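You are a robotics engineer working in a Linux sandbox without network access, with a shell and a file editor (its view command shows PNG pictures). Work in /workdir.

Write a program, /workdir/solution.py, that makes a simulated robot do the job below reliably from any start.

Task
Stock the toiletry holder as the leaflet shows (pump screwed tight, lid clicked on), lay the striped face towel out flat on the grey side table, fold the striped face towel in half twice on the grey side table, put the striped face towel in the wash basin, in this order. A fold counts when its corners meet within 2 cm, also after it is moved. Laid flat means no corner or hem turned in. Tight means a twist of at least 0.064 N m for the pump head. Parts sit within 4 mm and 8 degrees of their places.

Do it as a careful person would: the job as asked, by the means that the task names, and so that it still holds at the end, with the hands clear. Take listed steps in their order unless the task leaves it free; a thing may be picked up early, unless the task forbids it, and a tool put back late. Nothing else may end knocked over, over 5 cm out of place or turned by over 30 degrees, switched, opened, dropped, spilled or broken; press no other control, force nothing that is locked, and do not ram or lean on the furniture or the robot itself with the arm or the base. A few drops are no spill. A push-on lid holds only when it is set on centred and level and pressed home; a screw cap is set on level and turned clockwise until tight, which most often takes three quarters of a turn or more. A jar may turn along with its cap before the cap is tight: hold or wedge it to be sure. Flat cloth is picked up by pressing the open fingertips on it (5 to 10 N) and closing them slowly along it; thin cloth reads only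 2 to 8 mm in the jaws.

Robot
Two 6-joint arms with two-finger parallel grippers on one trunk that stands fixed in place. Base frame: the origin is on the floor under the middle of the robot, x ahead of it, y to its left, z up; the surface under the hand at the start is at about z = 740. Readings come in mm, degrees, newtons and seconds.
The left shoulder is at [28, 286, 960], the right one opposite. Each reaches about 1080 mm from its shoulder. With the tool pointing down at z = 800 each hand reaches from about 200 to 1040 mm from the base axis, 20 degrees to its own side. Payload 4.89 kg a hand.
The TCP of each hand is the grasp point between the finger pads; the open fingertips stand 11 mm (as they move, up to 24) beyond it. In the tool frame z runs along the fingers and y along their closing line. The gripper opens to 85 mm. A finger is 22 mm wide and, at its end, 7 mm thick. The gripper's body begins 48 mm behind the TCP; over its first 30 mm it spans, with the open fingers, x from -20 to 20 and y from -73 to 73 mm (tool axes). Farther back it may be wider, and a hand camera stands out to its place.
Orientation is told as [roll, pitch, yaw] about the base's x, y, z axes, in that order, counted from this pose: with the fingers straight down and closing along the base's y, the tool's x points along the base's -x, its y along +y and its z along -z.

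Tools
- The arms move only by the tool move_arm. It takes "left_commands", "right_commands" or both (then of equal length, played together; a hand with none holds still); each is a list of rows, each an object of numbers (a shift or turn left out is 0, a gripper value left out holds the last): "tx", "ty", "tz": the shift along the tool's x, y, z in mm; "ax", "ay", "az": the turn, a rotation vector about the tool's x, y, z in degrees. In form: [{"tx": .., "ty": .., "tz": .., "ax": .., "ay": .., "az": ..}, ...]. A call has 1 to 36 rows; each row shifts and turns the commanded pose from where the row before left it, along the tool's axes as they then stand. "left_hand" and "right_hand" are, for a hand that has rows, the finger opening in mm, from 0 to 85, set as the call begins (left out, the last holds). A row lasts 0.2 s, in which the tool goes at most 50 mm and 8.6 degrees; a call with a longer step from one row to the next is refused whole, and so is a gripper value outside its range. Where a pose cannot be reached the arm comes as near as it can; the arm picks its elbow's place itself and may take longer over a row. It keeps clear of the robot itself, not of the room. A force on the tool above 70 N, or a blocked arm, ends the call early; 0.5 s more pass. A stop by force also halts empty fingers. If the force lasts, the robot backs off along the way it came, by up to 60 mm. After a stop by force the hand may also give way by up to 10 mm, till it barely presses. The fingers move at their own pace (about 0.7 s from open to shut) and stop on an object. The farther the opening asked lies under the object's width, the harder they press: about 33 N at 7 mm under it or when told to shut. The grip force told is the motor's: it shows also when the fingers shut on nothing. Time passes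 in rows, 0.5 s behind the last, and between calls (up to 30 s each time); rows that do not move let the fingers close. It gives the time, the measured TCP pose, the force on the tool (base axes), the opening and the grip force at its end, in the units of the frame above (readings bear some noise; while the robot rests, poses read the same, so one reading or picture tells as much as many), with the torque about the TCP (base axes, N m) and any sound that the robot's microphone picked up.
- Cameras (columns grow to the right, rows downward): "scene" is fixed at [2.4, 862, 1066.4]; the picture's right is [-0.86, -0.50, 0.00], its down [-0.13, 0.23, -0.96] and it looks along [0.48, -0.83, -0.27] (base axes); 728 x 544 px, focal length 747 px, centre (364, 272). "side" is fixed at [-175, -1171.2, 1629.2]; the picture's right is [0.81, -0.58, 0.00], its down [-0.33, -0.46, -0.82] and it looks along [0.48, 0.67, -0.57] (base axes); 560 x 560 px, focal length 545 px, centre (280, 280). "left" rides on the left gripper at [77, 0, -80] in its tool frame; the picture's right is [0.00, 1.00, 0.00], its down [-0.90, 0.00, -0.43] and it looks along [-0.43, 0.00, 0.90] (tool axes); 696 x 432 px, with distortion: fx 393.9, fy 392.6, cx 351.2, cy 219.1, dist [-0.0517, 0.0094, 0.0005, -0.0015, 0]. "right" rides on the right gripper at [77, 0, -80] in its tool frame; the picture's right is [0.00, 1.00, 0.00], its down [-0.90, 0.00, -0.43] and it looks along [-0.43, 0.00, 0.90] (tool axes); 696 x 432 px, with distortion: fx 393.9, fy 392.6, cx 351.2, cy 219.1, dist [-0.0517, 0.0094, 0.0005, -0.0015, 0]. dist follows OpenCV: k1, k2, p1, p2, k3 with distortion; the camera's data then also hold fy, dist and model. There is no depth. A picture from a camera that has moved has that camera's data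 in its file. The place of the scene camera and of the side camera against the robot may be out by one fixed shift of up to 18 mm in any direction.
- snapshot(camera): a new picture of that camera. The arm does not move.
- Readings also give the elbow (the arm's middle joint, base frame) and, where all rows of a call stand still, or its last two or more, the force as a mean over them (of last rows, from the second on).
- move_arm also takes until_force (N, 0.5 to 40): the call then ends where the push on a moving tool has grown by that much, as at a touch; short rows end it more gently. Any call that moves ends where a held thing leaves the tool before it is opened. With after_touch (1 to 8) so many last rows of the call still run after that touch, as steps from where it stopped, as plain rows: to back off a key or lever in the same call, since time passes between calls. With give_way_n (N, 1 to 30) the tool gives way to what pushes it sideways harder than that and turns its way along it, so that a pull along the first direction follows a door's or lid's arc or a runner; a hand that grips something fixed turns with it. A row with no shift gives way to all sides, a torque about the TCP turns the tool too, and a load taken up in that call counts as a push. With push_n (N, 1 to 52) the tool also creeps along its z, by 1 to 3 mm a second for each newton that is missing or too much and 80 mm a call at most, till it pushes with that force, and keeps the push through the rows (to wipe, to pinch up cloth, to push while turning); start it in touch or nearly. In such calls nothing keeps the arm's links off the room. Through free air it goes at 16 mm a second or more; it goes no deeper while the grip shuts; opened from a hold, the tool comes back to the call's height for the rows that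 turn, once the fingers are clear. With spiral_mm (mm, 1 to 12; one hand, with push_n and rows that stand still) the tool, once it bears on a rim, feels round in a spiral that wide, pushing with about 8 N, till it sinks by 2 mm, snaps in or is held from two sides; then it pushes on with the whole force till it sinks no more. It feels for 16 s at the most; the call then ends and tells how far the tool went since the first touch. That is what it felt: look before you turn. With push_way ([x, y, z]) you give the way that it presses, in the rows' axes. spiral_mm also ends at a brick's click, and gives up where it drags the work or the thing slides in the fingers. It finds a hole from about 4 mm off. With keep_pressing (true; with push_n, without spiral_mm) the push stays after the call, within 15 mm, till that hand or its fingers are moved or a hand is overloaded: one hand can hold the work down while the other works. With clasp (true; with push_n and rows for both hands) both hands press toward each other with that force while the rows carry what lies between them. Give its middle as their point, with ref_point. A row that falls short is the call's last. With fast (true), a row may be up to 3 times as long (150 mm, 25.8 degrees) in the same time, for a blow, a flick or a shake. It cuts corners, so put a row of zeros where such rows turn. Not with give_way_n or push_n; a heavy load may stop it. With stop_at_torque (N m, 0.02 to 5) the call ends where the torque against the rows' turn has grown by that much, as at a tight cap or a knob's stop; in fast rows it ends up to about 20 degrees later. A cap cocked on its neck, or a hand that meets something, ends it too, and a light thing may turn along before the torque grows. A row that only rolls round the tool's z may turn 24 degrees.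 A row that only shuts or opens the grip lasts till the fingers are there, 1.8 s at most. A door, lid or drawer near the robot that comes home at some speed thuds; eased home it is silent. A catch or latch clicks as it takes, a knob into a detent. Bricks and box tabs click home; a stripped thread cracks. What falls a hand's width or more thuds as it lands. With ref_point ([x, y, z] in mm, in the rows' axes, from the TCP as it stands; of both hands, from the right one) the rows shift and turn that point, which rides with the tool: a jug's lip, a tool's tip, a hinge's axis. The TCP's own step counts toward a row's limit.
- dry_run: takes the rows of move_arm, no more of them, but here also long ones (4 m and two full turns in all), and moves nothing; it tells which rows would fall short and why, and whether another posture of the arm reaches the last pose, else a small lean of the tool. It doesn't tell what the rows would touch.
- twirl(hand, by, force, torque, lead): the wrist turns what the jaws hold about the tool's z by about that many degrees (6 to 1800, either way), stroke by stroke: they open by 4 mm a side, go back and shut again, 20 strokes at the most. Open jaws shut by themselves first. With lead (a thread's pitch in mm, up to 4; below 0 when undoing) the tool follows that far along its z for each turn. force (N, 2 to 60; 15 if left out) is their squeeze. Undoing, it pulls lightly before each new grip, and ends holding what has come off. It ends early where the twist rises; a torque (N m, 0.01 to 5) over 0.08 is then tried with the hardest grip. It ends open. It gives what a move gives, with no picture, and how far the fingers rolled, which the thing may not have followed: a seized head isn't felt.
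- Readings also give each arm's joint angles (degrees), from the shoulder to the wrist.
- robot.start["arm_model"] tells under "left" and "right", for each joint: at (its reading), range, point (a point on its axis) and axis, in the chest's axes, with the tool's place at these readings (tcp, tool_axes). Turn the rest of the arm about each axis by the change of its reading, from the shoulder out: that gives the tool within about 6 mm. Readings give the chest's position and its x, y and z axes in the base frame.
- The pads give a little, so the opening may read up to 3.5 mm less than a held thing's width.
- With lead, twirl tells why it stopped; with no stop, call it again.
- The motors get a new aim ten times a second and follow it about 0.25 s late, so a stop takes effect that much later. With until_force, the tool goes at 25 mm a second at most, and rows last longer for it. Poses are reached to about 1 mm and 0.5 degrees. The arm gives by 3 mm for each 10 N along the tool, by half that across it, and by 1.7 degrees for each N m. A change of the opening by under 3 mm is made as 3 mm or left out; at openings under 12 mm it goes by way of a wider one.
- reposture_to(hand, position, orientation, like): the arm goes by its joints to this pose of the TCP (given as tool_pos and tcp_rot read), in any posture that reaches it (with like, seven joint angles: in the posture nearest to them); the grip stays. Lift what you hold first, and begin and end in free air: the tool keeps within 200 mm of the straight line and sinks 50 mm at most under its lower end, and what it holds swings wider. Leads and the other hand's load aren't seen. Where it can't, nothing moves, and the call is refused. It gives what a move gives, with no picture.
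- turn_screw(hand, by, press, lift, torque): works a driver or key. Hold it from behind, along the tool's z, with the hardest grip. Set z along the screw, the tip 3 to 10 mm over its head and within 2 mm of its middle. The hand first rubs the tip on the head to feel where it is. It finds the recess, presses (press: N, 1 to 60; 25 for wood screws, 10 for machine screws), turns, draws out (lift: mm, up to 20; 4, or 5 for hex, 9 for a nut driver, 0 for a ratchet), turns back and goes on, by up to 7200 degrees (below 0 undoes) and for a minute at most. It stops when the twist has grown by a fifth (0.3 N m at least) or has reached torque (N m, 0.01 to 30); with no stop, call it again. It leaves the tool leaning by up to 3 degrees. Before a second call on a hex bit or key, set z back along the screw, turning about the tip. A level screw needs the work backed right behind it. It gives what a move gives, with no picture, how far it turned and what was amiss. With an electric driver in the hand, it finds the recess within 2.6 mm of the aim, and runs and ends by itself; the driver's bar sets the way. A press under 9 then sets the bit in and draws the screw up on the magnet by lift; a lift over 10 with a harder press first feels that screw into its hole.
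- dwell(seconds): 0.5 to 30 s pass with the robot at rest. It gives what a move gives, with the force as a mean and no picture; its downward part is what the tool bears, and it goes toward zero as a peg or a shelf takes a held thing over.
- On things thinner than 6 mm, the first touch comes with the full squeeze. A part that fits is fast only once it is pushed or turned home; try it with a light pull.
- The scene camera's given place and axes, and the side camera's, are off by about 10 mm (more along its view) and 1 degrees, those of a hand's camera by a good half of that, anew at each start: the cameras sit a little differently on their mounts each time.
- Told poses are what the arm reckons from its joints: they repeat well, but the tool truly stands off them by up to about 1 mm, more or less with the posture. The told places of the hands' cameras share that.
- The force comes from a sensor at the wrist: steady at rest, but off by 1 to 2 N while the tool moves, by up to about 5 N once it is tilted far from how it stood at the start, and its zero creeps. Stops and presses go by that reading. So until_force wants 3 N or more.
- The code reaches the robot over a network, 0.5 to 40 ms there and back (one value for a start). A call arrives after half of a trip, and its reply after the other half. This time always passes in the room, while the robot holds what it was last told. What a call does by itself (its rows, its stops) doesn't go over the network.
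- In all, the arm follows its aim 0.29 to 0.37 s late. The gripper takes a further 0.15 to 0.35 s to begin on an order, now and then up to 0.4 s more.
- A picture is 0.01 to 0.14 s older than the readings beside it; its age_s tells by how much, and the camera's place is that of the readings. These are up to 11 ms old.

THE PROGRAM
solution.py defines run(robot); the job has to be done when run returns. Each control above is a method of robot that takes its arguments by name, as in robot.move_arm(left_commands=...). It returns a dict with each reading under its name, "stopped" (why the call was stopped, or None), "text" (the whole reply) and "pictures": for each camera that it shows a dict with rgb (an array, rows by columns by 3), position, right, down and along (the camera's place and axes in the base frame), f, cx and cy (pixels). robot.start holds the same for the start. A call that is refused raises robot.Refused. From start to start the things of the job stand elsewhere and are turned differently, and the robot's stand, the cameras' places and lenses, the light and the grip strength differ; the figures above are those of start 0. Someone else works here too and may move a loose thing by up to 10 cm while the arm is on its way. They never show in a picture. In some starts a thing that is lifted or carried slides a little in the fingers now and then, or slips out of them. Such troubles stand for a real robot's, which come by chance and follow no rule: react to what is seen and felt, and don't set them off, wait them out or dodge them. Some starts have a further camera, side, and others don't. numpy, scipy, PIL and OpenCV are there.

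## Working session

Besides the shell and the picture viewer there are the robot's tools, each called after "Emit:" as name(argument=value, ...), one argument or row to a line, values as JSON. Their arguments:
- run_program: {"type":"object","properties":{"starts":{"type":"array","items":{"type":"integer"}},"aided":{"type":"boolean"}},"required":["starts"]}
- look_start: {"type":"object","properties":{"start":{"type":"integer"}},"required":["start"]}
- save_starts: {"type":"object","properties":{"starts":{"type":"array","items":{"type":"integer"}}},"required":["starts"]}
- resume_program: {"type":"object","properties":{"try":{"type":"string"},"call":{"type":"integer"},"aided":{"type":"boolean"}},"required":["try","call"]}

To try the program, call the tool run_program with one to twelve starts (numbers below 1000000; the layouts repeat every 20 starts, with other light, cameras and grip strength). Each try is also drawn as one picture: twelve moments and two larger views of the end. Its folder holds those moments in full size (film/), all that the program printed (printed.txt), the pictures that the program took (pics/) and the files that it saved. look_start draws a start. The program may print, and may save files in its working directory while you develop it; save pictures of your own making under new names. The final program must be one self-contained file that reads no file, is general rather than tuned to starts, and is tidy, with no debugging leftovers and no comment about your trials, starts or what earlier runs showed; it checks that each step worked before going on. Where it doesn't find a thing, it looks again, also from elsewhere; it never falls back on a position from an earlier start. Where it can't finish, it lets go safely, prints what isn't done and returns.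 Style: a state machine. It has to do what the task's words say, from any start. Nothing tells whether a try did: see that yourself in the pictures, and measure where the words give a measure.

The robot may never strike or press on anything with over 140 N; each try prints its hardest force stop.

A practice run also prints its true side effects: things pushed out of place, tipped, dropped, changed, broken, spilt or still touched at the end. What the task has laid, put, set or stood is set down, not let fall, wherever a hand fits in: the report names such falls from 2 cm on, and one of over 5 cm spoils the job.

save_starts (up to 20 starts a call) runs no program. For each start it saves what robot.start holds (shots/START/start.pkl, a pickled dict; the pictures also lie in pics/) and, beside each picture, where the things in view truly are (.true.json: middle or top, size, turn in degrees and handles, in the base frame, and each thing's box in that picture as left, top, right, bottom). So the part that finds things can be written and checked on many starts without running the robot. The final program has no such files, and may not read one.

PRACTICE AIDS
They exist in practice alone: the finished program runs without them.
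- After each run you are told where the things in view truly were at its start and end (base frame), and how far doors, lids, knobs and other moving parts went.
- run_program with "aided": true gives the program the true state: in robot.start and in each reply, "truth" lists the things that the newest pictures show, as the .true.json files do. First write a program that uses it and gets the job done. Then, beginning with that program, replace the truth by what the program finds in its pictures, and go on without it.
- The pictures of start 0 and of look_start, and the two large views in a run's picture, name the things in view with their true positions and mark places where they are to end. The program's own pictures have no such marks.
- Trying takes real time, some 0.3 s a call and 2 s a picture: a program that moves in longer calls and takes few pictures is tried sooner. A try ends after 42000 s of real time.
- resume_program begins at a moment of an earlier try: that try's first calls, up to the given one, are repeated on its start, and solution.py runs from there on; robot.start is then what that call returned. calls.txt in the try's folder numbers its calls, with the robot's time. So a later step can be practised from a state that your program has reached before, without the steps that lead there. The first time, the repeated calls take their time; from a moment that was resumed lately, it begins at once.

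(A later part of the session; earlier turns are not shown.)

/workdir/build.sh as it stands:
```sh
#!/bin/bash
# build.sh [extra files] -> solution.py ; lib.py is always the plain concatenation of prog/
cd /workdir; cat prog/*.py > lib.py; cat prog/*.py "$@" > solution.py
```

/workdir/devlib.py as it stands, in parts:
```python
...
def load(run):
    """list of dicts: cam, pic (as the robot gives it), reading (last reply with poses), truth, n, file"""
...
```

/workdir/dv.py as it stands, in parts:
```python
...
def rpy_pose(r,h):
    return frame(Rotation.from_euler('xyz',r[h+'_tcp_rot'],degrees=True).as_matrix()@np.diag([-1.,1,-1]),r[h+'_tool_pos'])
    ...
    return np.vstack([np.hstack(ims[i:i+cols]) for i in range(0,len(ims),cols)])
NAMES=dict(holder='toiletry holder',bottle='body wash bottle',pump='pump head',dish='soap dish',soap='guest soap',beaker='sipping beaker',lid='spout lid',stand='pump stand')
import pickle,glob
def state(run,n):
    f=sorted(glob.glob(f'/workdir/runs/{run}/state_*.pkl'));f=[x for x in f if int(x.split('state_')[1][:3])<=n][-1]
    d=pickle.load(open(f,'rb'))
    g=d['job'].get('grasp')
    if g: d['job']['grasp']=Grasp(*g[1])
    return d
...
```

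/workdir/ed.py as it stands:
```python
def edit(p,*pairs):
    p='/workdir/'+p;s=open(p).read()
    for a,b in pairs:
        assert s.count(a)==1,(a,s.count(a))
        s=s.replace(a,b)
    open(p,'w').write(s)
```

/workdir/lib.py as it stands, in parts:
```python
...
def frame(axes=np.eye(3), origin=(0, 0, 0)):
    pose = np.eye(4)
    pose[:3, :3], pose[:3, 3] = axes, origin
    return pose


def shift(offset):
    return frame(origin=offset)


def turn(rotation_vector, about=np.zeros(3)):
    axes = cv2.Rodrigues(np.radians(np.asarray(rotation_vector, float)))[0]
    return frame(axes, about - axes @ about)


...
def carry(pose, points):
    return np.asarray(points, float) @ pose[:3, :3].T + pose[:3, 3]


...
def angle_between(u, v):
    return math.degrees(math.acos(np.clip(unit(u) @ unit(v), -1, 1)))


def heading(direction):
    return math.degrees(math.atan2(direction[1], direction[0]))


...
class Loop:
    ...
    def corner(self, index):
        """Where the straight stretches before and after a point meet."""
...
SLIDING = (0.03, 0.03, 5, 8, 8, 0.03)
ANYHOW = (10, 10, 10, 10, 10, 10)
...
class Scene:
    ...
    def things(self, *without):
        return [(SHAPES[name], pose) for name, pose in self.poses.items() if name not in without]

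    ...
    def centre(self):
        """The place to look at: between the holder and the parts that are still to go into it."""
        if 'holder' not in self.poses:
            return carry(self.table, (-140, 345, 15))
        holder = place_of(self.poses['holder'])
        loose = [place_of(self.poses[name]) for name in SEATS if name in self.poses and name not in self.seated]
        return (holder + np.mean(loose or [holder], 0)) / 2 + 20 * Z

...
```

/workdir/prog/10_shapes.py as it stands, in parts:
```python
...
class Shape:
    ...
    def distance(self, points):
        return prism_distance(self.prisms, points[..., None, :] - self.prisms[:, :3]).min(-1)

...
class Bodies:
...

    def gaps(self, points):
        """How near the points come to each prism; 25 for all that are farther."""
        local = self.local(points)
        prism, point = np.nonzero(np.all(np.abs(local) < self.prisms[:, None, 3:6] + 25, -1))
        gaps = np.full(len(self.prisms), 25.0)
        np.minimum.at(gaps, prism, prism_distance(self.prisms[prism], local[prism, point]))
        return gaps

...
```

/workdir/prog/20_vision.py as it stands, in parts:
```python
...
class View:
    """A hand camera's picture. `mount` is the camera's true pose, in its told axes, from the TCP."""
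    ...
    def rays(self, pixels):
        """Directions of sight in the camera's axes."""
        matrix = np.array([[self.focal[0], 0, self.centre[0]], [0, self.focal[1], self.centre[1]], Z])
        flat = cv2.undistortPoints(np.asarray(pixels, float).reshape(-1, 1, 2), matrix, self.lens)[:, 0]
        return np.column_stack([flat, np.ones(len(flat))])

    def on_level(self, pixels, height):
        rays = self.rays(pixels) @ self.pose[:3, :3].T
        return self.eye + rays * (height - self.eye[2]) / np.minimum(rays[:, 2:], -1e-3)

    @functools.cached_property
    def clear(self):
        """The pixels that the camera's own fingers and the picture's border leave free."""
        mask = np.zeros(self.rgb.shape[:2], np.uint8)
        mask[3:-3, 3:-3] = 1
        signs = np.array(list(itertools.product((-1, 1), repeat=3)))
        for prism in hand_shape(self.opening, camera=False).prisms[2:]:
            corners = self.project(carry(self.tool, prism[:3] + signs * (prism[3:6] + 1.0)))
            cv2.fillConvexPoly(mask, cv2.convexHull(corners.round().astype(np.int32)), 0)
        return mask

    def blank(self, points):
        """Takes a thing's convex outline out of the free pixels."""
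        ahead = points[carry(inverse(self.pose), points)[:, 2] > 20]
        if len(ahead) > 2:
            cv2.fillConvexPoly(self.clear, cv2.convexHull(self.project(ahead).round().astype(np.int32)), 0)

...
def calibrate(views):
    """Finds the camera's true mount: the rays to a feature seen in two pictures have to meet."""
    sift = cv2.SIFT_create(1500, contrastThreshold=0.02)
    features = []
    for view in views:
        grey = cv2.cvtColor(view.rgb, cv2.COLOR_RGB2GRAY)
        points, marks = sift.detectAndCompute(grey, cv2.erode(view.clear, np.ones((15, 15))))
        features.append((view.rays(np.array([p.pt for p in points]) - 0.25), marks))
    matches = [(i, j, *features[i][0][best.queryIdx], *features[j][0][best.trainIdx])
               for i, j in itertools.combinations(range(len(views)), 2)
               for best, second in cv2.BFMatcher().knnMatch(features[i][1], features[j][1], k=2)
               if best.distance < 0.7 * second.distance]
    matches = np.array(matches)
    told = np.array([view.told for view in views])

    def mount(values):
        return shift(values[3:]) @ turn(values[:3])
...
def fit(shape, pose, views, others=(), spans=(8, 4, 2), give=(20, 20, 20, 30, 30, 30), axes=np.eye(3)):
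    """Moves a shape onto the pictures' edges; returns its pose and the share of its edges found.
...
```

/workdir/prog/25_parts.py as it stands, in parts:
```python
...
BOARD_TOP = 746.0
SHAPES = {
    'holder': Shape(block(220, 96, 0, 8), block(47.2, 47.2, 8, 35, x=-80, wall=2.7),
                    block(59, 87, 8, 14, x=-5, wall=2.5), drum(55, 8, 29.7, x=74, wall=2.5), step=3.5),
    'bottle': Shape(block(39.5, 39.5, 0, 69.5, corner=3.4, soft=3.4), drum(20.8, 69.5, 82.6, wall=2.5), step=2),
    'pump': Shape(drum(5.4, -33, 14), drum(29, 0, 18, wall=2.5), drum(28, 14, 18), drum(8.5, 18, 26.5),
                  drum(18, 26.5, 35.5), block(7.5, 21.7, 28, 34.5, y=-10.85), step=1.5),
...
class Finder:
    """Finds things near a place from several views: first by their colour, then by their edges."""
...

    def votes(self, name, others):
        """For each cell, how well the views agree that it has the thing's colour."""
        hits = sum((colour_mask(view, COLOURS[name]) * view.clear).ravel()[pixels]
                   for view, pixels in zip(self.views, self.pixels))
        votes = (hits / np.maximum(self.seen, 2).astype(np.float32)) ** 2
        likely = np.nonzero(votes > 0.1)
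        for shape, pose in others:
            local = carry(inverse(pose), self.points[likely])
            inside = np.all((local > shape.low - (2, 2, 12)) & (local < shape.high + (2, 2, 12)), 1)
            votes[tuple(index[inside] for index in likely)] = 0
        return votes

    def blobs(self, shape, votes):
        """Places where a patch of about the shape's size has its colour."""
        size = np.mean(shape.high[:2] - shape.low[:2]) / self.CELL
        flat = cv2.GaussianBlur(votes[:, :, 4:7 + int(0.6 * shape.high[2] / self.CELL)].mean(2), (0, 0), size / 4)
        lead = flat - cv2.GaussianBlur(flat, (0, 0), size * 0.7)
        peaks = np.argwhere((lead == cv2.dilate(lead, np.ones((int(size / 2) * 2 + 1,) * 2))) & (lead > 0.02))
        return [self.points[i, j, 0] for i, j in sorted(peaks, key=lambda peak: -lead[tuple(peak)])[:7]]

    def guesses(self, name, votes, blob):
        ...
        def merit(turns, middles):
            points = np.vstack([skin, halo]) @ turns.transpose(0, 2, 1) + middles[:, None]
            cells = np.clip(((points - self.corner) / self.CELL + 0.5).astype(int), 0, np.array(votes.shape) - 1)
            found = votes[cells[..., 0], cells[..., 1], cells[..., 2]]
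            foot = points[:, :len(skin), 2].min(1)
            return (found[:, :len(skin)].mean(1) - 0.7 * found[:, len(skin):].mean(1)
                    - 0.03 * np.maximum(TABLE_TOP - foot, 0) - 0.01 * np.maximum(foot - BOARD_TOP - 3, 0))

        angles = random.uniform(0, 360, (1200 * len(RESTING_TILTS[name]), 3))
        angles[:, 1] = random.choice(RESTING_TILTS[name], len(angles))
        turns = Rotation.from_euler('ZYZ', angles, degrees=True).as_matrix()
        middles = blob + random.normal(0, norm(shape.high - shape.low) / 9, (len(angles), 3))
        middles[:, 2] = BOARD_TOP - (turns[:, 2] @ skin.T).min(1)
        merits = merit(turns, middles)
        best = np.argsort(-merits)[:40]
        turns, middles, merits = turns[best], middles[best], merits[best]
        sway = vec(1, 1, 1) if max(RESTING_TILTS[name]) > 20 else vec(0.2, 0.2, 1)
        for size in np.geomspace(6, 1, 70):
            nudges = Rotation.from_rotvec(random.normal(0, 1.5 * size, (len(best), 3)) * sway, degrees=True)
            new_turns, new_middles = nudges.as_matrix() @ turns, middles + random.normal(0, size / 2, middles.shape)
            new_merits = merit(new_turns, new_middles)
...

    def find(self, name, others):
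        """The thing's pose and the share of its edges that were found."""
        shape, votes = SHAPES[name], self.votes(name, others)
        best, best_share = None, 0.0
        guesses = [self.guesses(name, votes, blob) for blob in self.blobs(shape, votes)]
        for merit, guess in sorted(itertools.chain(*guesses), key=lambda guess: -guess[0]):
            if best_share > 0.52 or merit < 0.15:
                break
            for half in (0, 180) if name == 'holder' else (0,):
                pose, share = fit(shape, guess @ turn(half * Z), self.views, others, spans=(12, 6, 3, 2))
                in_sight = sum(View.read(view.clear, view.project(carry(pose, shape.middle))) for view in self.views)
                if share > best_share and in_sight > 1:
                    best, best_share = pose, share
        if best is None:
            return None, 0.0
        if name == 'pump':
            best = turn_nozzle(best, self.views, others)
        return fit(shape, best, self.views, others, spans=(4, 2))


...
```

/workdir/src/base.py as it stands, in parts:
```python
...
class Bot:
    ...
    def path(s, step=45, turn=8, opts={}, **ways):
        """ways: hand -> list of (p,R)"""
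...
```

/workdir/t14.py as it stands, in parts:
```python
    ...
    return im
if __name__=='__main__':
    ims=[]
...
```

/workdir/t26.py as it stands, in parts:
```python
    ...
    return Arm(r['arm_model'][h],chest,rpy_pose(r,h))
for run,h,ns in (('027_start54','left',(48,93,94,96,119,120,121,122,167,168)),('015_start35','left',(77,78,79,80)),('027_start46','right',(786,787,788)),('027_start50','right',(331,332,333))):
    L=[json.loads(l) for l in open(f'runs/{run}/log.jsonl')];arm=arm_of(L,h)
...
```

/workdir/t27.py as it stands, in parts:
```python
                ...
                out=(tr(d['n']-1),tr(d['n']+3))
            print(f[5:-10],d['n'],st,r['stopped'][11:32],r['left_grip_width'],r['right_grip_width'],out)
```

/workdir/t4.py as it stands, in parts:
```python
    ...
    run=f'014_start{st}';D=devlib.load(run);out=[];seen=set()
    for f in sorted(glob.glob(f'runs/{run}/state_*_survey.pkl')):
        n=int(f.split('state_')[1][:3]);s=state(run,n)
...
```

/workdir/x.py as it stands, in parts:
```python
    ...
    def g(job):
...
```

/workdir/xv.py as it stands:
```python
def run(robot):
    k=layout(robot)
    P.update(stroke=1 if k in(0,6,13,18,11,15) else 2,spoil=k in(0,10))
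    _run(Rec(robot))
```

View /workdir/v/a.png

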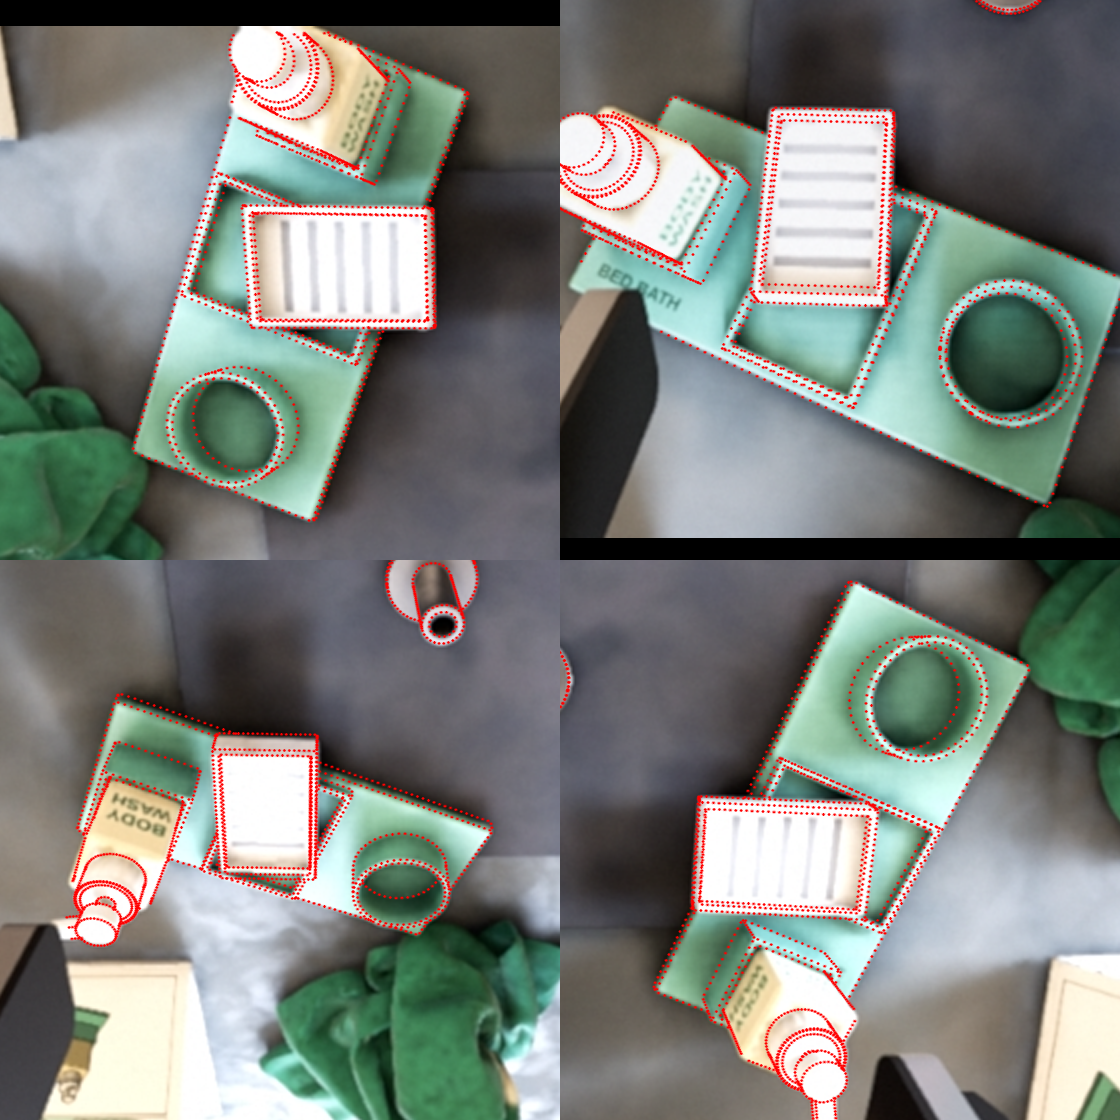

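```bash
cd /workdir && export OMP_NUM_THREADS=1 OPENBLAS_NUM_THREADS=1 && cp -r prog prog_027 && python - <<'E'
from ed import edit
edit('prog/20_vision.py',
("""    @functools.cached_property
    def slopes(self):""",
"""    @functools.cached_property
    def features(self):
        \"\"\"The rays to the picture's distinct spots, and the marks by which they are known again.\"\"\"
        grey, free = cv2.cvtColor(self.rgb, cv2.COLOR_RGB2GRAY), cv2.erode(self.clear, np.ones((15, 15)))
        spots, marks = cv2.SIFT_create(1500, contrastThreshold=0.02).detectAndCompute(grey, free)
        return self.rays(np.array([spot.pt for spot in spots]) - 0.25), marks

    @functools.cached_property
    def slopes(self):"""),
("""    sift = cv2.SIFT_create(1500, contrastThreshold=0.02)
    features = []
    for view in views:
        grey = cv2.cvtColor(view.rgb, cv2.COLOR_RGB2GRAY)
        points, marks = sift.detectAndCompute(grey, cv2.erode(view.clear, np.ones((15, 15))))
        features.append((view.rays(np.array([p.pt for p in points]) - 0.25), marks))
""","""    features = [view.features for view in views]
"""))
edit('prog/10_shapes.py',
("""    def gaps(self, points):
        \"\"\"How near the points come to each prism; 25 for all that are farther.\"\"\"
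        local = self.local(points)
        prism, point = np.nonzero(np.all(np.abs(local) < self.prisms[:, None, 3:6] + 25, -1))
        gaps = np.full(len(self.prisms), 25.0)
""","""    def gaps(self, points, reach=25.0):
        \"\"\"How near the points come to each prism; `reach` for all that are farther.\"\"\"
        local = self.local(points)
        prism, point = np.nonzero(np.all(np.abs(local) < self.prisms[:, None, 3:6] + reach, -1))
        gaps = np.full(len(self.prisms), reach)
"""))
edit('prog/25_parts.py',
("""    def votes(self, name, others):
        \"\"\"For each cell, how well the views agree that it has the thing's colour.\"\"\"
""","""    def votes(self, name, others, floor):
        \"\"\"For each cell, how well the views agree that it has the thing's colour.\"\"\"
"""),
("""            inside = np.all((local > shape.low - (2, 2, 12)) & (local < shape.high + (2, 2, 12)), 1)
""","""            inside = np.all((local > shape.low - (2, 2, 12)) & (local < shape.high + (2, 2, 12)), 1)
            if floor > BOARD_TOP and shape.high[2] < 40:
                inside[inside] = shape.distance(local[inside]) < 2
"""),
("""    def blobs(self, shape, votes):""","""    def blobs(self, shape, votes, floor):"""),
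("""        flat = cv2.GaussianBlur(votes[:, :, 4:7 + int(0.6 * shape.high[2] / self.CELL)].mean(2), (0, 0), size / 4)
""","""        low = int((floor - self.corner[2]) / self.CELL)
        flat = cv2.GaussianBlur(votes[:, :, low:low + 3 + int(0.6 * shape.high[2] / self.CELL)].mean(2), (0, 0), size / 4)
"""),
("""return [self.points[i, j, 0] for i, j in sorted""","""return [self.points[i, j, low] for i, j in sorted"""),
("""np.maximum(foot - BOARD_TOP - 3, 0))""","""np.maximum(foot - blob[2] - 3, 0))"""),
("""middles[:, 2] = BOARD_TOP - (turns""","""middles[:, 2] = blob[2] - (turns"""),
("""    def find(self, name, others):
        \"\"\"The thing's pose and the share of its edges that were found.\"\"\"
        shape, votes = SHAPES[name], self.votes(name, others)
""","""    def find(self, name, others, floor=BOARD_TOP):
        \"\"\"The pose of a thing that rests at about that level, and the share of its edges that were found.\"\"\"
        shape, votes = SHAPES[name], self.votes(name, others, floor)
"""),
("""for blob in self.blobs(shape, votes)]""","""for blob in self.blobs(shape, votes, floor)]"""),
)
E
./build.sh dev_tail.py x.py xv.py
cat > t31.py <<'E'
from dv import *
import sys
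face = [(0, y, z) for y in np.linspace(-222, 222, 9) for z in np.linspace(0, 310, 9)]
def surveys(run,lo=0,hi=9999):
    D=[d for d in devlib.load(run) if d['cam']=='left']
    for f in sorted(glob.glob(f'runs/{run}/state_*_survey.pkl')):
        n=int(f.split('state_')[1].split('_')[0])
        if not lo<=n<=hi: continue
        s=pickle.load(open(f,'rb'));sc=Scene();vars(sc).update(s['scene'])
        nxt=min([int(g.split('state_')[1].split('_')[0]) for g in glob.glob(f'runs/{run}/state_*.pkl') if int(g.split('state_')[1].split('_')[0])>n],default=9999)
        E=[d for d in D if n<d['n']<=nxt][:4]
        if len(E)<2: continue
        m=state(run,nxt)['mounts']['left']
        V=[View(d['pic'],rpy_pose(d['reading'],'left'),d['reading']['left_grip_width'],m) for d in E]
        T={}
        for d in E: T.update(d['truth'])
        yield n,sc,V,T
if __name__=='__main__':
  for n,sc,V,T in surveys('027_start54',220,560):
    for v in V: v.blank(carry(sc.poses['leaflet'],face))
    F=Finder(V,sc.centre(),260);t=T['soap dish'];out=[]
    for floor in (BOARD_TOP,BOARD_TOP+15):
        t0=time.time();p,sh=F.find('dish',sc.things('dish'),floor)
        out.append(None if p is None else (round(sh,2),(carry(p,SHAPES['dish'].middle)-t['centre']).round(1).tolist(),round(angle_between(p[:3,2],Z)),round(time.time()-t0,1)))
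    tp=shift(t['centre'])@turn(t['yaw']*Z)@shift(-SHAPES['dish'].middle)
    print(n,out,'true',round(fit(SHAPES['dish'],tp,V,sc.things('dish'),(2,2))[1],2))
E
python t31.py
```

```text
220 [(np.float64(0.22), [-16.3, -10.2, 9.2], 18, 2.6), (np.float64(0.35), [-1.1, 0.3, 0.7], 8, 3.2)] true 0.4
261 [(np.float64(0.22), [-15.9, -9.9, 8.3], 19, 2.2), (np.float64(0.37), [-1.0, 0.4, 1.0], 7, 3.3)] true 0.41
276 [(np.float64(0.21), [-284.1, 22.1, -31.0], 12, 2.3), (np.float64(0.34), [-2.4, 0.7, 4.1], 3, 3.6)] true 0.42
309 [(np.float64(0.21), [180.4, 175.2, 11.7], 16, 2.5), (np.float64(0.32), [-4.0, 0.3, 6.7], 3, 3.2)] true 0.45
317 [(np.float64(0.22), [-42.5, 218.1, -12.0], 28, 3.4), (np.float64(0.27), [-3.6, 0.5, 9.3], 7, 3.6)] true 0.36
357 [(np.float64(0.17), [131.6, 325.7, -30.4], 5, 2.2), (np.float64(0.35), [-2.2, 0.7, 3.9], 3, 3.0)] true 0.44
388 [(np.float64(0.22), [-288.4, 23.6, -31.5], 13, 2.4), (np.float64(0.34), [-1.1, 0.9, 2.9], 5, 3.6)] true 0.42
405 [(np.float64(0.19), [100.8, 302.2, -4.6], 10, 2.1), (np.float64(0.36), [-0.5, 0.6, 1.1], 7, 3.1)] true 0.43
445 [(np.float64(0.13), [65.3, -75.9, -17.6], 31, 2.0), (np.float64(0.38), [-0.9, 0.8, 0.6], 8, 3.5)] true 0.43
477 [(np.float64(0.17), [-268.8, 20.0, -6.5], 23, 2.8), (np.float64(0.33), [-3.5, 0.9, 6.7], 3, 3.6)] true 0.41
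501 [(np.float64(0.19), [-265.9, 14.5, -1.4], 31, 2.6), (np.float64(0.29), [-3.3, 0.6, 7.1], 3, 3.4)] true 0.41
541 [(np.float64(0.14), [102.6, 315.0, -9.3], 32, 2.2), (np.float64(0.34), [-1.5, 1.0, 4.2], 3, 3.5)] true 0.4
```

```bash
cd /workdir && export OMP_NUM_THREADS=1 OPENBLAS_NUM_THREADS=1 && python - <<'E'
from ed import edit
edit('prog/25_parts.py',
("""        return fit(shape, best, self.views, others, spans=(4, 2))
""","""        starts = [best]
        if best_share < 0.52:
            level = frame(turn(heading(best[:3, 0]) * Z)[:3, :3], carry(best, shape.middle)) @ shift(-shape.middle)
            starts += [shift(height * Z) @ pose for pose in (best, level) for height in (-9, -6, -3, 0, 4)]
        return max((fit(shape, start, self.views, others, spans=(4, 2, 2)) for start in starts), key=share_of)
"""))
E
./build.sh dev_tail.py x.py xv.py; python t31.py; grep -E "track dish|find dish" runs/027_start54/notes.txt | head -12; grep -h "find dish" runs/027_start*/notes.txt runs/015_start*/notes.txt | awk '{printf "%s ",$3}'
```

```text
220 [(np.float64(0.26), [-16.0, -9.8, 7.9], 18, 3.4), (np.float64(0.4), [-0.3, 0.2, -0.4], 0, 4.1)] true 0.4
261 [(np.float64(0.24), [-15.8, -9.7, 8.1], 19, 3.0), (np.float64(0.41), [-0.3, 0.3, -0.2], 0, 4.2)] true 0.41
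276 [(np.float64(0.22), [-275.9, 21.7, -15.8], 16, 2.9), (np.float64(0.41), [-1.0, 0.4, -0.1], 1, 4.4)] true 0.42
309 [(np.float64(0.19), [180.0, 175.0, 12.3], 17, 2.9), (np.float64(0.44), [-0.9, 0.4, -0.1], 2, 3.9)] true 0.45
317 [(np.float64(0.27), [-43.5, 217.1, -10.0], 28, 4.1), (np.float64(0.29), [-4.2, 0.4, 6.8], 3, 4.5)] true 0.36
357 [(np.float64(0.17), [131.7, 326.0, -30.6], 5, 2.6), (np.float64(0.44), [-0.8, 0.5, -0.3], 1, 3.8)] true 0.44
388 [(np.float64(0.22), [-288.4, 23.3, -31.5], 12, 2.9), (np.float64(0.42), [-0.1, 0.5, -0.2], 1, 4.4)] true 0.42
405 [(np.float64(0.2), [100.8, 302.1, -4.6], 10, 2.3), (np.float64(0.43), [0.1, 0.7, -0.2], 1, 3.6)] true 0.43
445 [(np.float64(0.18), [63.9, -73.3, -25.7], 4, 2.5), (np.float64(0.43), [-0.1, 0.7, -0.3], 1, 4.0)] true 0.43
477 [(np.float64(0.22), [-255.9, 20.2, 4.7], 33, 3.2), (np.float64(0.41), [-0.2, 0.8, 0.7], 2, 4.3)] true 0.41
501 [(np.float64(0.2), [-266.5, 14.6, -2.3], 30, 3.2), (np.float64(0.41), [0.1, 0.7, -0.1], 2, 4.3)] true 0.41
541 [(np.float64(0.17), [102.9, 316.4, -12.4], 33, 2.7), (np.float64(0.4), [0.1, 0.7, -0.2], 1, 4.3)] true 0.4
  find dish 0.5
  track dish 0.52 0.96 [ 0.2 -0.2  0.1]
  track dish 0.48 0.97 [-0.2 -0.1 -0.5]
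  track dish 0.52 0.97 [0.2 0.  0.3]
  track dish 0.51 0.96 [ 0.1 -0.3  0.5]
  track dish 0.52 0.97 [1.  0.2 0.1]
  track dish 0.52 0.96 [ 0.3  0.  -0.1]
  track dish 0.54 0.97 [-0.2 -0.  -0.1]
  track dish 0.55 0.94 [-0.1  0.5 -0. ]
  find dish 0.22
  track dish 0.22 0.55 [ 3.7  4.  -8.2]
  find dish 0.22
0.6 0.72 0.64 0.57 0.5 0.5 0.6 0.63 0.59 0.54 0.5 0.22 0.22 0.26 0.33 0.05 0.37 0.2 0.22 0.34 0.49 0.22 0.17 0.26 0.26 0.11 0.17 0.2 0.42 0.21 0.21 0.19 0.21 0.29 0.16 0.06 0.1 0.22 -1.0 0.36 0.24 0.2 0.63 0.34 0.23 -1.0 0.13 0.06 0.14 0.21 0.61 0.23 0.22 0.71 0.24 0.24 0.27 0.21 0.03 0.22 0.19 0.45 0.48 0.67 0.73 0.73 0.65 0.74 0.75 0.64 0.69 0.66 0.63 0.56 0.69 0.41 0.71 0.62 0.46 0.62 
```

```bash
cd /workdir && export OMP_NUM_THREADS=1 OPENBLAS_NUM_THREADS=1 && cat > t32.py <<'E'
from t31 import *
import sys
for st in sys.argv[1:]:
    run=f'027_start{st}';lvl=None;out=[]
    for n,sc,V,T in surveys(run,0,330):
        for v in V: v.blank(carry(sc.poses['leaflet'],face))
        t=T.get('toiletry holder')
        if not t: continue
        p0=sc.poses['holder'];o=sc.things('holder');S=SHAPES['holder']
        if lvl is None: lvl=p0
        a,sa=fit(S,p0,V,o,(4,2,2),ANYHOW);b,sb=fit(S,lvl,V,o,(4,2,2),SLIDING,lvl[:3,:3])
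        if sb<0.45: b,sb=max((b,sb),fit(S,lvl,V,o,(12,6,3,2),SLIDING,lvl[:3,:3]),key=share_of)
        c,sc_=fit(S,b,V,o,(2,2),ANYHOW)
        lvl=c if sc_>sb+0.02 else b
        e=lambda p:f"{(carry(p,S.middle)-t['centre']).round(1)} {angle_between(p[:3,2],Z):.1f}"
        print(st,n,'T',t['tilt'],'free',round(sa,2),e(a),'| level',round(sb,2),e(b),'| both',round(sc_,2),e(c))
E
(python t32.py 53 43 40 > o1.txt &) ; python t32.py 44 55 58 > o2.txt; sleep 20; cat o1.txt o2.txt | cut -c1-150
```

```text
53 30 T 0 free 0.57 [0.2 0.1 0.8] 0.3 | level 0.57 [0.3 0.1 0.4] 0.1 | both 0.57 [0.2 0.1 0.7] 0.3
53 51 T 0 free 0.57 [0.2 0.1 0.9] 0.2 | level 0.57 [0.2 0.1 0.4] 0.1 | both 0.58 [0.2 0.1 0.9] 0.2
53 73 T 0 free 0.43 [0.4 0.  1.2] 0.4 | level 0.42 [0.4 0.1 0.4] 0.1 | both 0.43 [0.4 0.  1.1] 0.4
53 105 T 0 free 0.05 [-1.2 -0.2  1.4] 3.2 | level 0.05 [ 0.  -0.1  0.4] 0.1 | both 0.05 [-0.9 -0.3  1.8] 2.7
53 126 T 0 free 0.03 [-0.3 -3.   0.3] 7.0 | level 0.03 [ 4.4 -3.4  0.4] 0.1 | both 0.04 [ 5.5 -3.1  2.3] 4.2
53 147 T 0 free 0.03 [-1.8  1.4  1.2] 3.4 | level 0.03 [-1.4  0.6  0.4] 0.1 | both 0.03 [-2.3  1.1 -0.7] 3.3
53 168 T 0 free 0.06 [-2.4 -0.7  6.2] 4.7 | level 0.03 [-7.2 -3.9  0.4] 0.1 | both 0.04 [-7.1 -4.6  0.5] 1.6
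53 189 T 0 free 0.05 [-0.7 -0.4 -0.8] 11.3 | level 0.06 [-11.9 -11.    0.4] 0.1 | both 0.06 [-12.2 -10.6   1.2] 2.2
53 211 T 0 free 0.08 [-1.7 -1.  -2.4] 4.8 | level 0.06 [ -8.6 -14.9   0.4] 0.1 | both 0.06 [ -8.8 -14.8   4.5] 0.8
53 225 T 0 free 0.07 [-1.5 -0.8  4.3] 9.7 | level 0.05 [ -3.3 -17.7   0.4] 0.1 | both 0.06 [ -2.6 -18.6  -2.5] 1.3
53 246 T 0 free 0.04 [-1.3  2.  -5.9] 5.7 | level 0.05 [  2.9 -13.2   0.4] 0.1 | both 0.06 [  3.5 -12.6   1.9] 0.7
53 277 T 0 free 0.19 [ 0.3 -0.1  4.7] 2.7 | level 0.07 [ -0.9 -16.1   0.4] 0.1 | both 0.07 [ -0.7 -16.3  -0. ] 0.4
53 308 T 0 free 0.31 [1.2 2.6 0.1] 2.1 | level 0.08 [  1.1 -18.2   0.4] 0.1 | both 0.08 [  1.2 -18.5   0.1] 1.9
53 329 T 0 free 0.12 [0.2 0.4 4.5] 7.8 | level 0.05 [  2.3 -21.3   0.4] 0.1 | both 0.06 [  2.6 -21.5   1.2] 2.5
43 18 T 5 free 0.64 [ 0.8 -1.5 -0.7] 4.8 | level 0.62 [ 0.7 -1.5  0. ] 4.8 | both 0.64 [ 0.8 -1.5 -0.7] 4.8
43 26 T 5 free 0.63 [ 0.7 -1.5 -0.5] 4.9 | level 0.63 [ 0.7 -1.5 -0.7] 4.8 | both 0.63 [ 0.7 -1.5 -0.5] 4.9
43 34 T 5 free 0.62 [ 0.8 -1.4 -0.5] 5.0 | level 0.63 [ 0.8 -1.4 -0.7] 4.8 | both 0.62 [ 0.8 -1.4 -0.5] 5.0
43 42 T 5 free 0.65 [ 0.8 -1.5 -0.7] 4.8 | level 0.65 [ 0.8 -1.5 -0.7] 4.8 | both 0.65 [ 0.8 -1.5 -0.7] 4.8
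43 50 T 5 free 0.61 [ 0.8 -1.5 -0.3] 5.0 | level 0.62 [ 0.8 -1.5 -0.7] 4.8 | both 0.61 [ 0.8 -1.5 -0.3] 5.0
43 58 T 5 free 0.65 [ 0.8 -1.5 -0.6] 4.9 | level 0.65 [ 0.8 -1.5 -0.7] 4.9 | both 0.65 [ 0.8 -1.5 -0.6] 4.9
43 66 T 5 free 0.64 [ 0.8 -1.4 -0.5] 4.9 | level 0.64 [ 0.9 -1.4 -0.7] 4.9 | both 0.64 [ 0.8 -1.4 -0.5] 4.9
43 74 T 5 free 0.65 [ 0.9 -1.6 -0.4] 4.9 | level 0.65 [ 0.9 -1.6 -0.7] 4.9 | both 0.65 [ 0.9 -1.6 -0.4] 4.9
43 82 T 5 free 0.63 [ 0.9 -1.5 -0.4] 4.9 | level 0.63 [ 0.9 -1.5 -0.7] 4.9 | both 0.63 [ 0.9 -1.5 -0.4] 4.9
43 90 T 5 free 0.63 [ 0.7 -1.4 -0.5] 4.9 | level 0.63 [ 0.7 -1.4 -0.6] 4.9 | both 0.63 [ 0.7 -1.4 -0.5] 4.9
43 98 T 5 free 0.64 [ 0.7 -1.5 -0.5] 4.9 | level 0.64 [ 0.7 -1.5 -0.6] 4.9 | both 0.64 [ 0.7 -1.5 -0.5] 4.9
43 106 T 5 free 0.65 [ 0.7 -1.5 -0.7] 5.0 | level 0.65 [ 0.7 -1.5 -0.6] 4.9 | both 0.65 [ 0.7 -1.5 -0.7] 5.0
40 30 T 5 free 0.55 [-0.1  0.5 -0.7] 5.4 | level 0.38 [-1.   0.6 -1.1] 0.2 | both 0.55 [-0.1  0.5 -0.7] 5.4
40 51 T 5 free 0.56 [-0.1  0.6 -0.5] 5.3 | level 0.56 [-0.1  0.6 -0.7] 5.4 | both 0.56 [-0.1  0.6 -0.5] 5.3
40 73 T 5 free 0.55 [ 0.   0.4 -0.2] 5.6 | level 0.54 [ 0.1  0.4 -0.7] 5.4 | both 0.55 [ 0.   0.4 -0.2] 5.6
40 107 T 5 free 0.54 [-0.4 -0.  -0.5] 5.5 | level 0.54 [-0.3 -0.  -0.7] 5.4 | both 0.54 [-0.4 -0.  -0.5] 5.5
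40 128 T 5 free 0.45 [-0.1  0.1 -0.4] 5.6 | level 0.45 [-0.1  0.1 -0.7] 5.4 | both 0.45 [-0.1  0.1 -0.4] 5.6
40 149 T 5 free 0.46 [-0.2  0.2 -0.1] 5.6 | level 0.44 [-0.1  0.1 -0.7] 5.4 | both 0.46 [-0.2  0.2 -0.1] 5.6
40 170 T 5 free 0.4 [ 0.1  0.2 -0.6] 6.0 | level 0.39 [ 0.   0.1 -0.7] 5.4 | both 0.4 [ 0.1  0.2 -0.6] 6.0
40 191 T 5 free 0.47 [ 0.1  0.3 -0.2] 6.6 | level 0.46 [-0.2  0.2 -0.7] 5.4 | both 0.46 [ 0.1  0.3 -0.2] 6.6
40 207 T 0 free 0.41 [-0.7  0.5 -0.2] 0.6 | level 0.34 [0.1 0.5 0.4] 5.4 | both 0.41 [-0.8  0.5 -0.1] 0.3
44 30 T 2 free 0.57 [-0.1 -0.3 -0.9] 2.2 | level 0.48 [-0.4 -0.1 -0.9] 0.4 | both 0.57 [-0.1 -0.3 -1. ] 2.2
44 52 T 2 free 0.55 [-0.4 -0.3 -0.8] 2.2 | level 0.55 [-0.3 -0.2 -1. ] 2.2 | both 0.55 [-0.4 -0.3 -0.8] 2.2
44 84 T 2 free 0.55 [-0.  -0.2  0.1] 2.4 | level 0.54 [ 0.1 -0.2 -0.9] 2.2 | both 0.55 [-0.  -0.2  0.1] 2.4
44 105 T 2 free 0.54 [ 0.2 -0.2 -0.1] 2.4 | level 0.54 [ 0.3 -0.2 -0.9] 2.2 | both 0.54 [ 0.2 -0.2 -0.1] 2.4
44 126 T 2 free 0.42 [ 0.1 -0.3 -0.3] 2.1 | level 0.41 [ 0.1 -0.2 -0.9] 2.2 | both 0.42 [ 0.1 -0.3 -0.3] 2.2
44 143 T 2 free 0.44 [-0.1 -0.2 -0.2] 2.0 | level 0.43 [-0.1 -0.2 -0.9] 2.2 | both 0.43 [-0.1 -0.3 -0.2] 2.1
44 164 T 2 free 0.43 [ 0.1 -0.1 -0.2] 2.1 | level 0.42 [ 0.1 -0.1 -0.9] 2.2 | both 0.43 [ 0.  -0.1 -0.3] 2.1
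44 185 T 2 free 0.38 [-0.1  0.4 -0.3] 1.0 | level 0.36 [ 0.1  0.2 -0.9] 2.2 | both 0.37 [-0.2  0.3 -0.4] 0.9
44 206 T 2 free 0.44 [ 0.1  0.2 -1. ] 1.2 | level 0.43 [ 0.3  0.1 -0.9] 2.2 | both 0.44 [ 0.   0.2 -0.9] 1.1
44 221 T 2 free 0.4 [ 0.8  1.  -0.1] 2.9 | level 0.42 [ 0.4  0.6 -0.9] 2.2 | both 0.43 [ 0.2  0.5 -1.1] 1.6
55 30 T 0 free 0.57 [ 0.9 -1.2  1.3] 0.4 | level 0.57 [ 0.9 -1.2  1.2] 0.1 | both 0.57 [ 0.9 -1.2  1.3] 0.4
55 45 T 0 free 0.57 [ 0.8 -1.1  1.3] 0.3 | level 0.57 [ 0.8 -1.   1.2] 0.1 | both 0.57 [ 0.8 -1.1  1.3] 0.3
55 67 T 0 free 0.58 [ 1.  -1.3  1. ] 0.2 | level 0.57 [ 1.  -1.3  1.2] 0.1 | both 0.58 [ 1.  -1.3  1. ] 0.2
55 100 T 0 free 0.3 [ 4.1 -0.4  0.8] 1.9 | level 0.57 [ 0.9 -0.8  1.2] 0.1 | both 0.57 [ 0.8 -0.9  1.7] 0.4
55 121 T 0 free 0.58 [ 0.8 -0.8  1.3] 0.4 | level 0.58 [ 0.8 -0.8  1.2] 0.1 | both 0.58 [ 0.8 -0.8  1.3] 0.3
55 142 T 0 free 0.49 [ 1.1 -0.8  1. ] 0.3 | level 0.49 [ 1.  -0.8  1.2] 0.1 | both 0.49 [ 1.1 -0.8  1. ] 0.3
55 163 T 0 free 0.51 [ 1.  -0.7  1. ] 0.2 | level 0.51 [ 0.9 -0.7  1.2] 0.1 | both 0.51 [ 1.  -0.7  1. ] 0.2
55 184 T 0 free 0.49 [ 1.  -0.8  0.9] 0.2 | level 0.48 [ 1.1 -0.8  1.1] 0.1 | both 0.49 [ 1.1 -0.8  0.9] 0.2
55 205 T 0 free 0.47 [ 1.3 -0.8  0.9] 0.1 | level 0.46 [ 1.3 -0.8  1.1] 0.1 | both 0.46 [ 1.3 -0.8  1. ] 0.2
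55 226 T 0 free 0.46 [ 1.2 -0.6  1.1] 0.9 | level 0.45 [ 1.1 -0.7  1.1] 0.1 | both 0.46 [ 1.2 -0.6  1.1] 0.9
55 241 T 0 free 0.43 [ 0.7 -0.7  0.5] 0.2 | level 0.42 [ 0.8 -0.7  1.1] 0.1 | both 0.43 [ 0.8 -0.7  0.5] 0.2
58 30 T 0 free 0.6 [0.2 0.3 0.8] 0.2 | level 0.6 [0.2 0.2 0.7] 0.1 | both 0.6 [0.2 0.3 0.8] 0.2
58 51 T 0 free 0.61 [0.3 0.5 0.5] 0.2 | level 0.6 [0.3 0.5 0.7] 0.1 | both 0.61 [0.3 0.5 0.5] 0.2
58 73 T 0 free 0.59 [0.3 0.9 1. ] 0.2 | level 0.59 [0.3 0.8 0.7] 0.1 | both 0.59 [0.3 0.9 1. ] 0.2
58 106 T 0 free 0.57 [0.4 0.4 1. ] 0.2 | level 0.57 [0.4 0.4 0.7] 0.1 | both 0.57 [0.4 0.4 1. ] 0.2
58 127 T 0 free 0.44 [0.5 0.7 0.5] 0.1 | level 0.44 [0.4 0.7 0.7] 0.1 | both 0.44 [0.5 0.7 0.5] 0.1
58 148 T 0 free 0.46 [0.4 0.5 0.9] 0.2 | level 0.46 [0.5 0.5 0.7] 0.1 | both 0.46 [0.4 0.5 0.9] 0.2
58 169 T 0 free 0.45 [0.5 0.7 0.5] 0.1 | level 0.44 [0.5 0.7 0.7] 0.1 | both 0.45 [0.5 0.7 0.5] 0.1
58 190 T 0 free 0.4 [0.3 0.8 0.7] 0.8 | level 0.4 [0.4 0.7 0.7] 0.1 | both 0.41 [0.3 0.8 0.7] 0.8
58 211 T 0 free 0.38 [ 0.6  0.5 -0.5] 0.4 | level 0.37 [0.6 0.3 0.7] 0.1 | both 0.38 [ 0.6  0.5 -0.5] 0.4
58 226 T 0 free 0.4 [0.7 0.5 0.1] 0.5 | level 0.39 [0.6 0.3 0.7] 0.1 | both 0.4 [0.7 0.5 0.1] 0.5
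```

```bash
cd /workdir && export OMP_NUM_THREADS=1 OPENBLAS_NUM_THREADS=1 && grep -E "track holder|^== survey" runs/027_start53/notes.txt | head -30 | tr '\n' '|'; cat devlib.py; ls runs/027_start53/pics | wc -l; grep -c '"snapshot"' runs/027_start53/log.jsonl; ls runs/027_start53/pics | sed -n '1,12p' | tr '\n' ' '; ls runs/027_start44/pics | wc -l; grep -c '"snapshot"' runs/027_start44/log.jsonl
```

```text
== survey bottle 30 48.9|  track holder 0.57 0.94 [-0.1  0.2  0.4]|== survey pump 51 82.1|  track holder 0.57 0.93 [-0.1 -0.   0.1]|== survey pump 73 117.4|  track holder 0.58 0.93 [0.2 0.  0.3]|== survey pump 105 192.9|  track holder 0.58 0.93 [-0.5  1.6 -0.4]|== survey dish 126 220.0|  track holder 0.46 0.89 [ 0.2  0.2 -0.3]|== survey soap 147 251.6|  track holder 0.47 0.9 [-0.  0. -0.]|== survey beaker 168 281.1|  track holder 0.43 0.93 [ 0.4 -0.7 -0.4]|== survey lid 189 316.9|  track holder 0.39 0.91 [-0.3  0.2  1.5]|== survey lid 211 351.1|  track holder 0.4 0.89 [ 0.6  0.2 -0.4]|== survey lid 225 367.5|  track holder 0.39 0.91 [-0.5  0.   0.3]|== survey lid 246 398.5|  track holder 0.4 0.89 [ 0.   0.2 -0.3]|== survey lid 277 452.1|  track holder 0.4 0.91 [ 0.4  0.1 -0.7]|== survey lid 308 506.8|  track holder 0.38 0.9 [ 0.1 -1.2  0.6]|== survey lid 329 538.7|  track holder 0.39 0.89 [0.1 0.1 0.3]|== survey lid 350 568.0|  track holder 0.38 0.9 [ 0.9 -0.3 -0.8]|import json,glob,cv2,numpy as np
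from scipy.spatial.transform import Rotation
np.set_printoptions(suppress=True,precision=2,linewidth=200)
def load(run):
    """list of dicts: cam, pic (as the robot gives it), reading (last reply with poses), truth, n, file"""
    files=sorted(f for f in glob.glob(f'/workdir/runs/{run}/pics/*.png') if '/000_' not in f)
    L=[json.loads(l) for l in open(f'/workdir/runs/{run}/log.jsonl')]
    snaps=[d for d in L if d['name']=='snapshot']
    files=files[len(files)-len(snaps):] if len(files)>=len(snaps) else files
    out=[];last=None;k=0
    for d in L:
        r=d['reply']
        if 'left_tool_pos' in r: last=r
        if d['name']=='snapshot':
            c=d['args']['camera']; p={a:(np.array(b) if isinstance(b,list) else b) for a,b in r['cams'][c].items()}
            if k>=len(files): break
            p['rgb']=cv2.imread(files[k])[:,:,::-1].copy()
            out.append(dict(cam=c,pic=p,reading=last,truth={t['name']:t for t in r.get('truth',[])},n=d['n'],file=files[k])); k+=1
    return out
906
449
000_left.json 000_left.png 000_right.json 000_right.png 000_scene.json 000_scene.png 000_side.json 000_side.png 005_left.json 005_left.png 007_left.json 007_left.png 200
96
```

```bash
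cd /workdir && export OMP_NUM_THREADS=1 OPENBLAS_NUM_THREADS=1 && python - <<'E'
from ed import edit
edit('devlib.py',("if '/000_' not in f)\n","if '/000_' not in f);files.sort(key=lambda f:int(f.split('/')[-1].split('_')[0]))\n"))
edit('dv.py',("f=sorted(glob.glob(f'/workdir/runs/{run}/state_*.pkl'));f=[x for x in f if int(x.split('state_')[1][:3])<=n][-1]","num=lambda x:int(x.split('state_')[1].split('_')[0]);f=sorted(glob.glob(f'/workdir/runs/{run}/state_*.pkl'),key=lambda x:(num(x),__import__('os').path.getmtime(x)));f=[x for x in f if num(x)<=n][-1]"))
edit('t31.py',("for f in sorted(glob.glob(f'runs/{run}/state_*_survey.pkl')):","for f in sorted(glob.glob(f'runs/{run}/state_*_survey.pkl'),key=lambda f:int(f.split('state_')[1].split('_')[0])):"))
E
python t32.py 53 | cut -c1-150; grep -n -A14 "== survey lid 211" runs/027_start53/notes.txt
```

```text
53 30 T 0 free 0.57 [0.2 0.1 0.8] 0.3 | level 0.57 [0.3 0.1 0.4] 0.1 | both 0.57 [0.2 0.1 0.7] 0.3
53 51 T 0 free 0.57 [0.2 0.1 0.9] 0.2 | level 0.57 [0.2 0.1 0.4] 0.1 | both 0.58 [0.2 0.1 0.9] 0.2
53 73 T 0 free 0.58 [0.4 0.  1.1] 0.5 | level 0.57 [0.4 0.1 0.4] 0.1 | both 0.58 [0.4 0.  1.1] 0.5
53 105 T 0 free 0.58 [-0.1 -0.4  0.8] 0.3 | level 0.58 [-0.1 -0.4  0.5] 0.1 | both 0.58 [-0.1 -0.4  0.8] 0.3
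53 126 T 0 free 0.46 [-0.1 -0.3  0.5] 0.2 | level 0.46 [-0.1 -0.3  0.5] 0.1 | both 0.46 [-0.1 -0.3  0.5] 0.2
53 147 T 0 free 0.47 [-0.2 -0.4  0.5] 0.0 | level 0.47 [-0.2 -0.4  0.5] 0.1 | both 0.47 [-0.2 -0.4  0.5] 0.0
53 168 T 0 free 0.43 [ 0.1 -0.5  0.1] 0.1 | level 0.43 [ 0.1 -0.5  0.5] 0.1 | both 0.43 [ 0.1 -0.5  0.1] 0.1
53 189 T 0 free 0.39 [-0.  -0.7 -0. ] 0.4 | level 0.39 [-0.  -0.6  0.4] 0.1 | both 0.39 [ 0.1 -0.8 -0.2] 0.4
53 211 T 0 free 0.37 [-0.2  0.1  1.5] 1.5 | level 0.39 [ 0.3 -0.3  0.4] 0.1 | both 0.4 [ 0.8 -0.3  1.4] 1.4
53 225 T 0 free 0.39 [-0.8 -0.1  1.5] 2.2 | level 0.37 [-0.  -0.3  0.4] 0.1 | both 0.38 [-0.4 -0.4  0.6] 1.2
53 246 T 0 free 0.4 [ 0.7 -0.2  1.2] 1.5 | level 0.38 [ 0.3 -0.3  0.4] 0.1 | both 0.4 [ 0.7 -0.2  1.2] 1.5
53 277 T 0 free 0.4 [0.9 0.5 0.5] 1.3 | level 0.38 [0.6 0.6 0.4] 0.1 | both 0.4 [0.9 0.5 0.4] 1.3
53 308 T 0 free 0.38 [-0.   0.8  1.1] 1.7 | level 0.37 [0.6 0.6 0.4] 0.1 | both 0.39 [0.1 0.8 0.9] 1.4
53 329 T 0 free 0.39 [0.1 0.9 1.5] 1.8 | level 0.38 [0.7 0.6 0.4] 0.1 | both 0.39 [0.9 0.6 0.3] 0.7
155:== survey lid 211 351.1
156-  track holder 0.4 0.89 [ 0.6  0.2 -0.4]
157-  sits lid 0.55 0.64 2.3 0.96
158-  sits soap 0.71 0.71 0.6 0.98
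159-  sits pump 0.29 0.3 3.7 0.99
160-== press lid 220 360.5
161-  confirm lid 0.62 0.96 1.2 [-0.5 -1.2 -0. ] [-0.   0.  -0.3]
162-== survey lid 225 367.5
163-  track holder 0.39 0.91 [-0.5  0.   0.3]
164-  sits lid 0.51 0.65 3.8 0.95
165-  track lid 0.64 0.96 [ 2.9 -1.9 -1. ]
166-  sits beaker 0.38 0.46 1.4 0.65
167-  sits soap 0.63 0.67 2.0 0.95
168-  sits pump 0.31 0.35 3.1 0.99
169-  misfit lid [ 0.5  3.8 -2.1] 3.0
```

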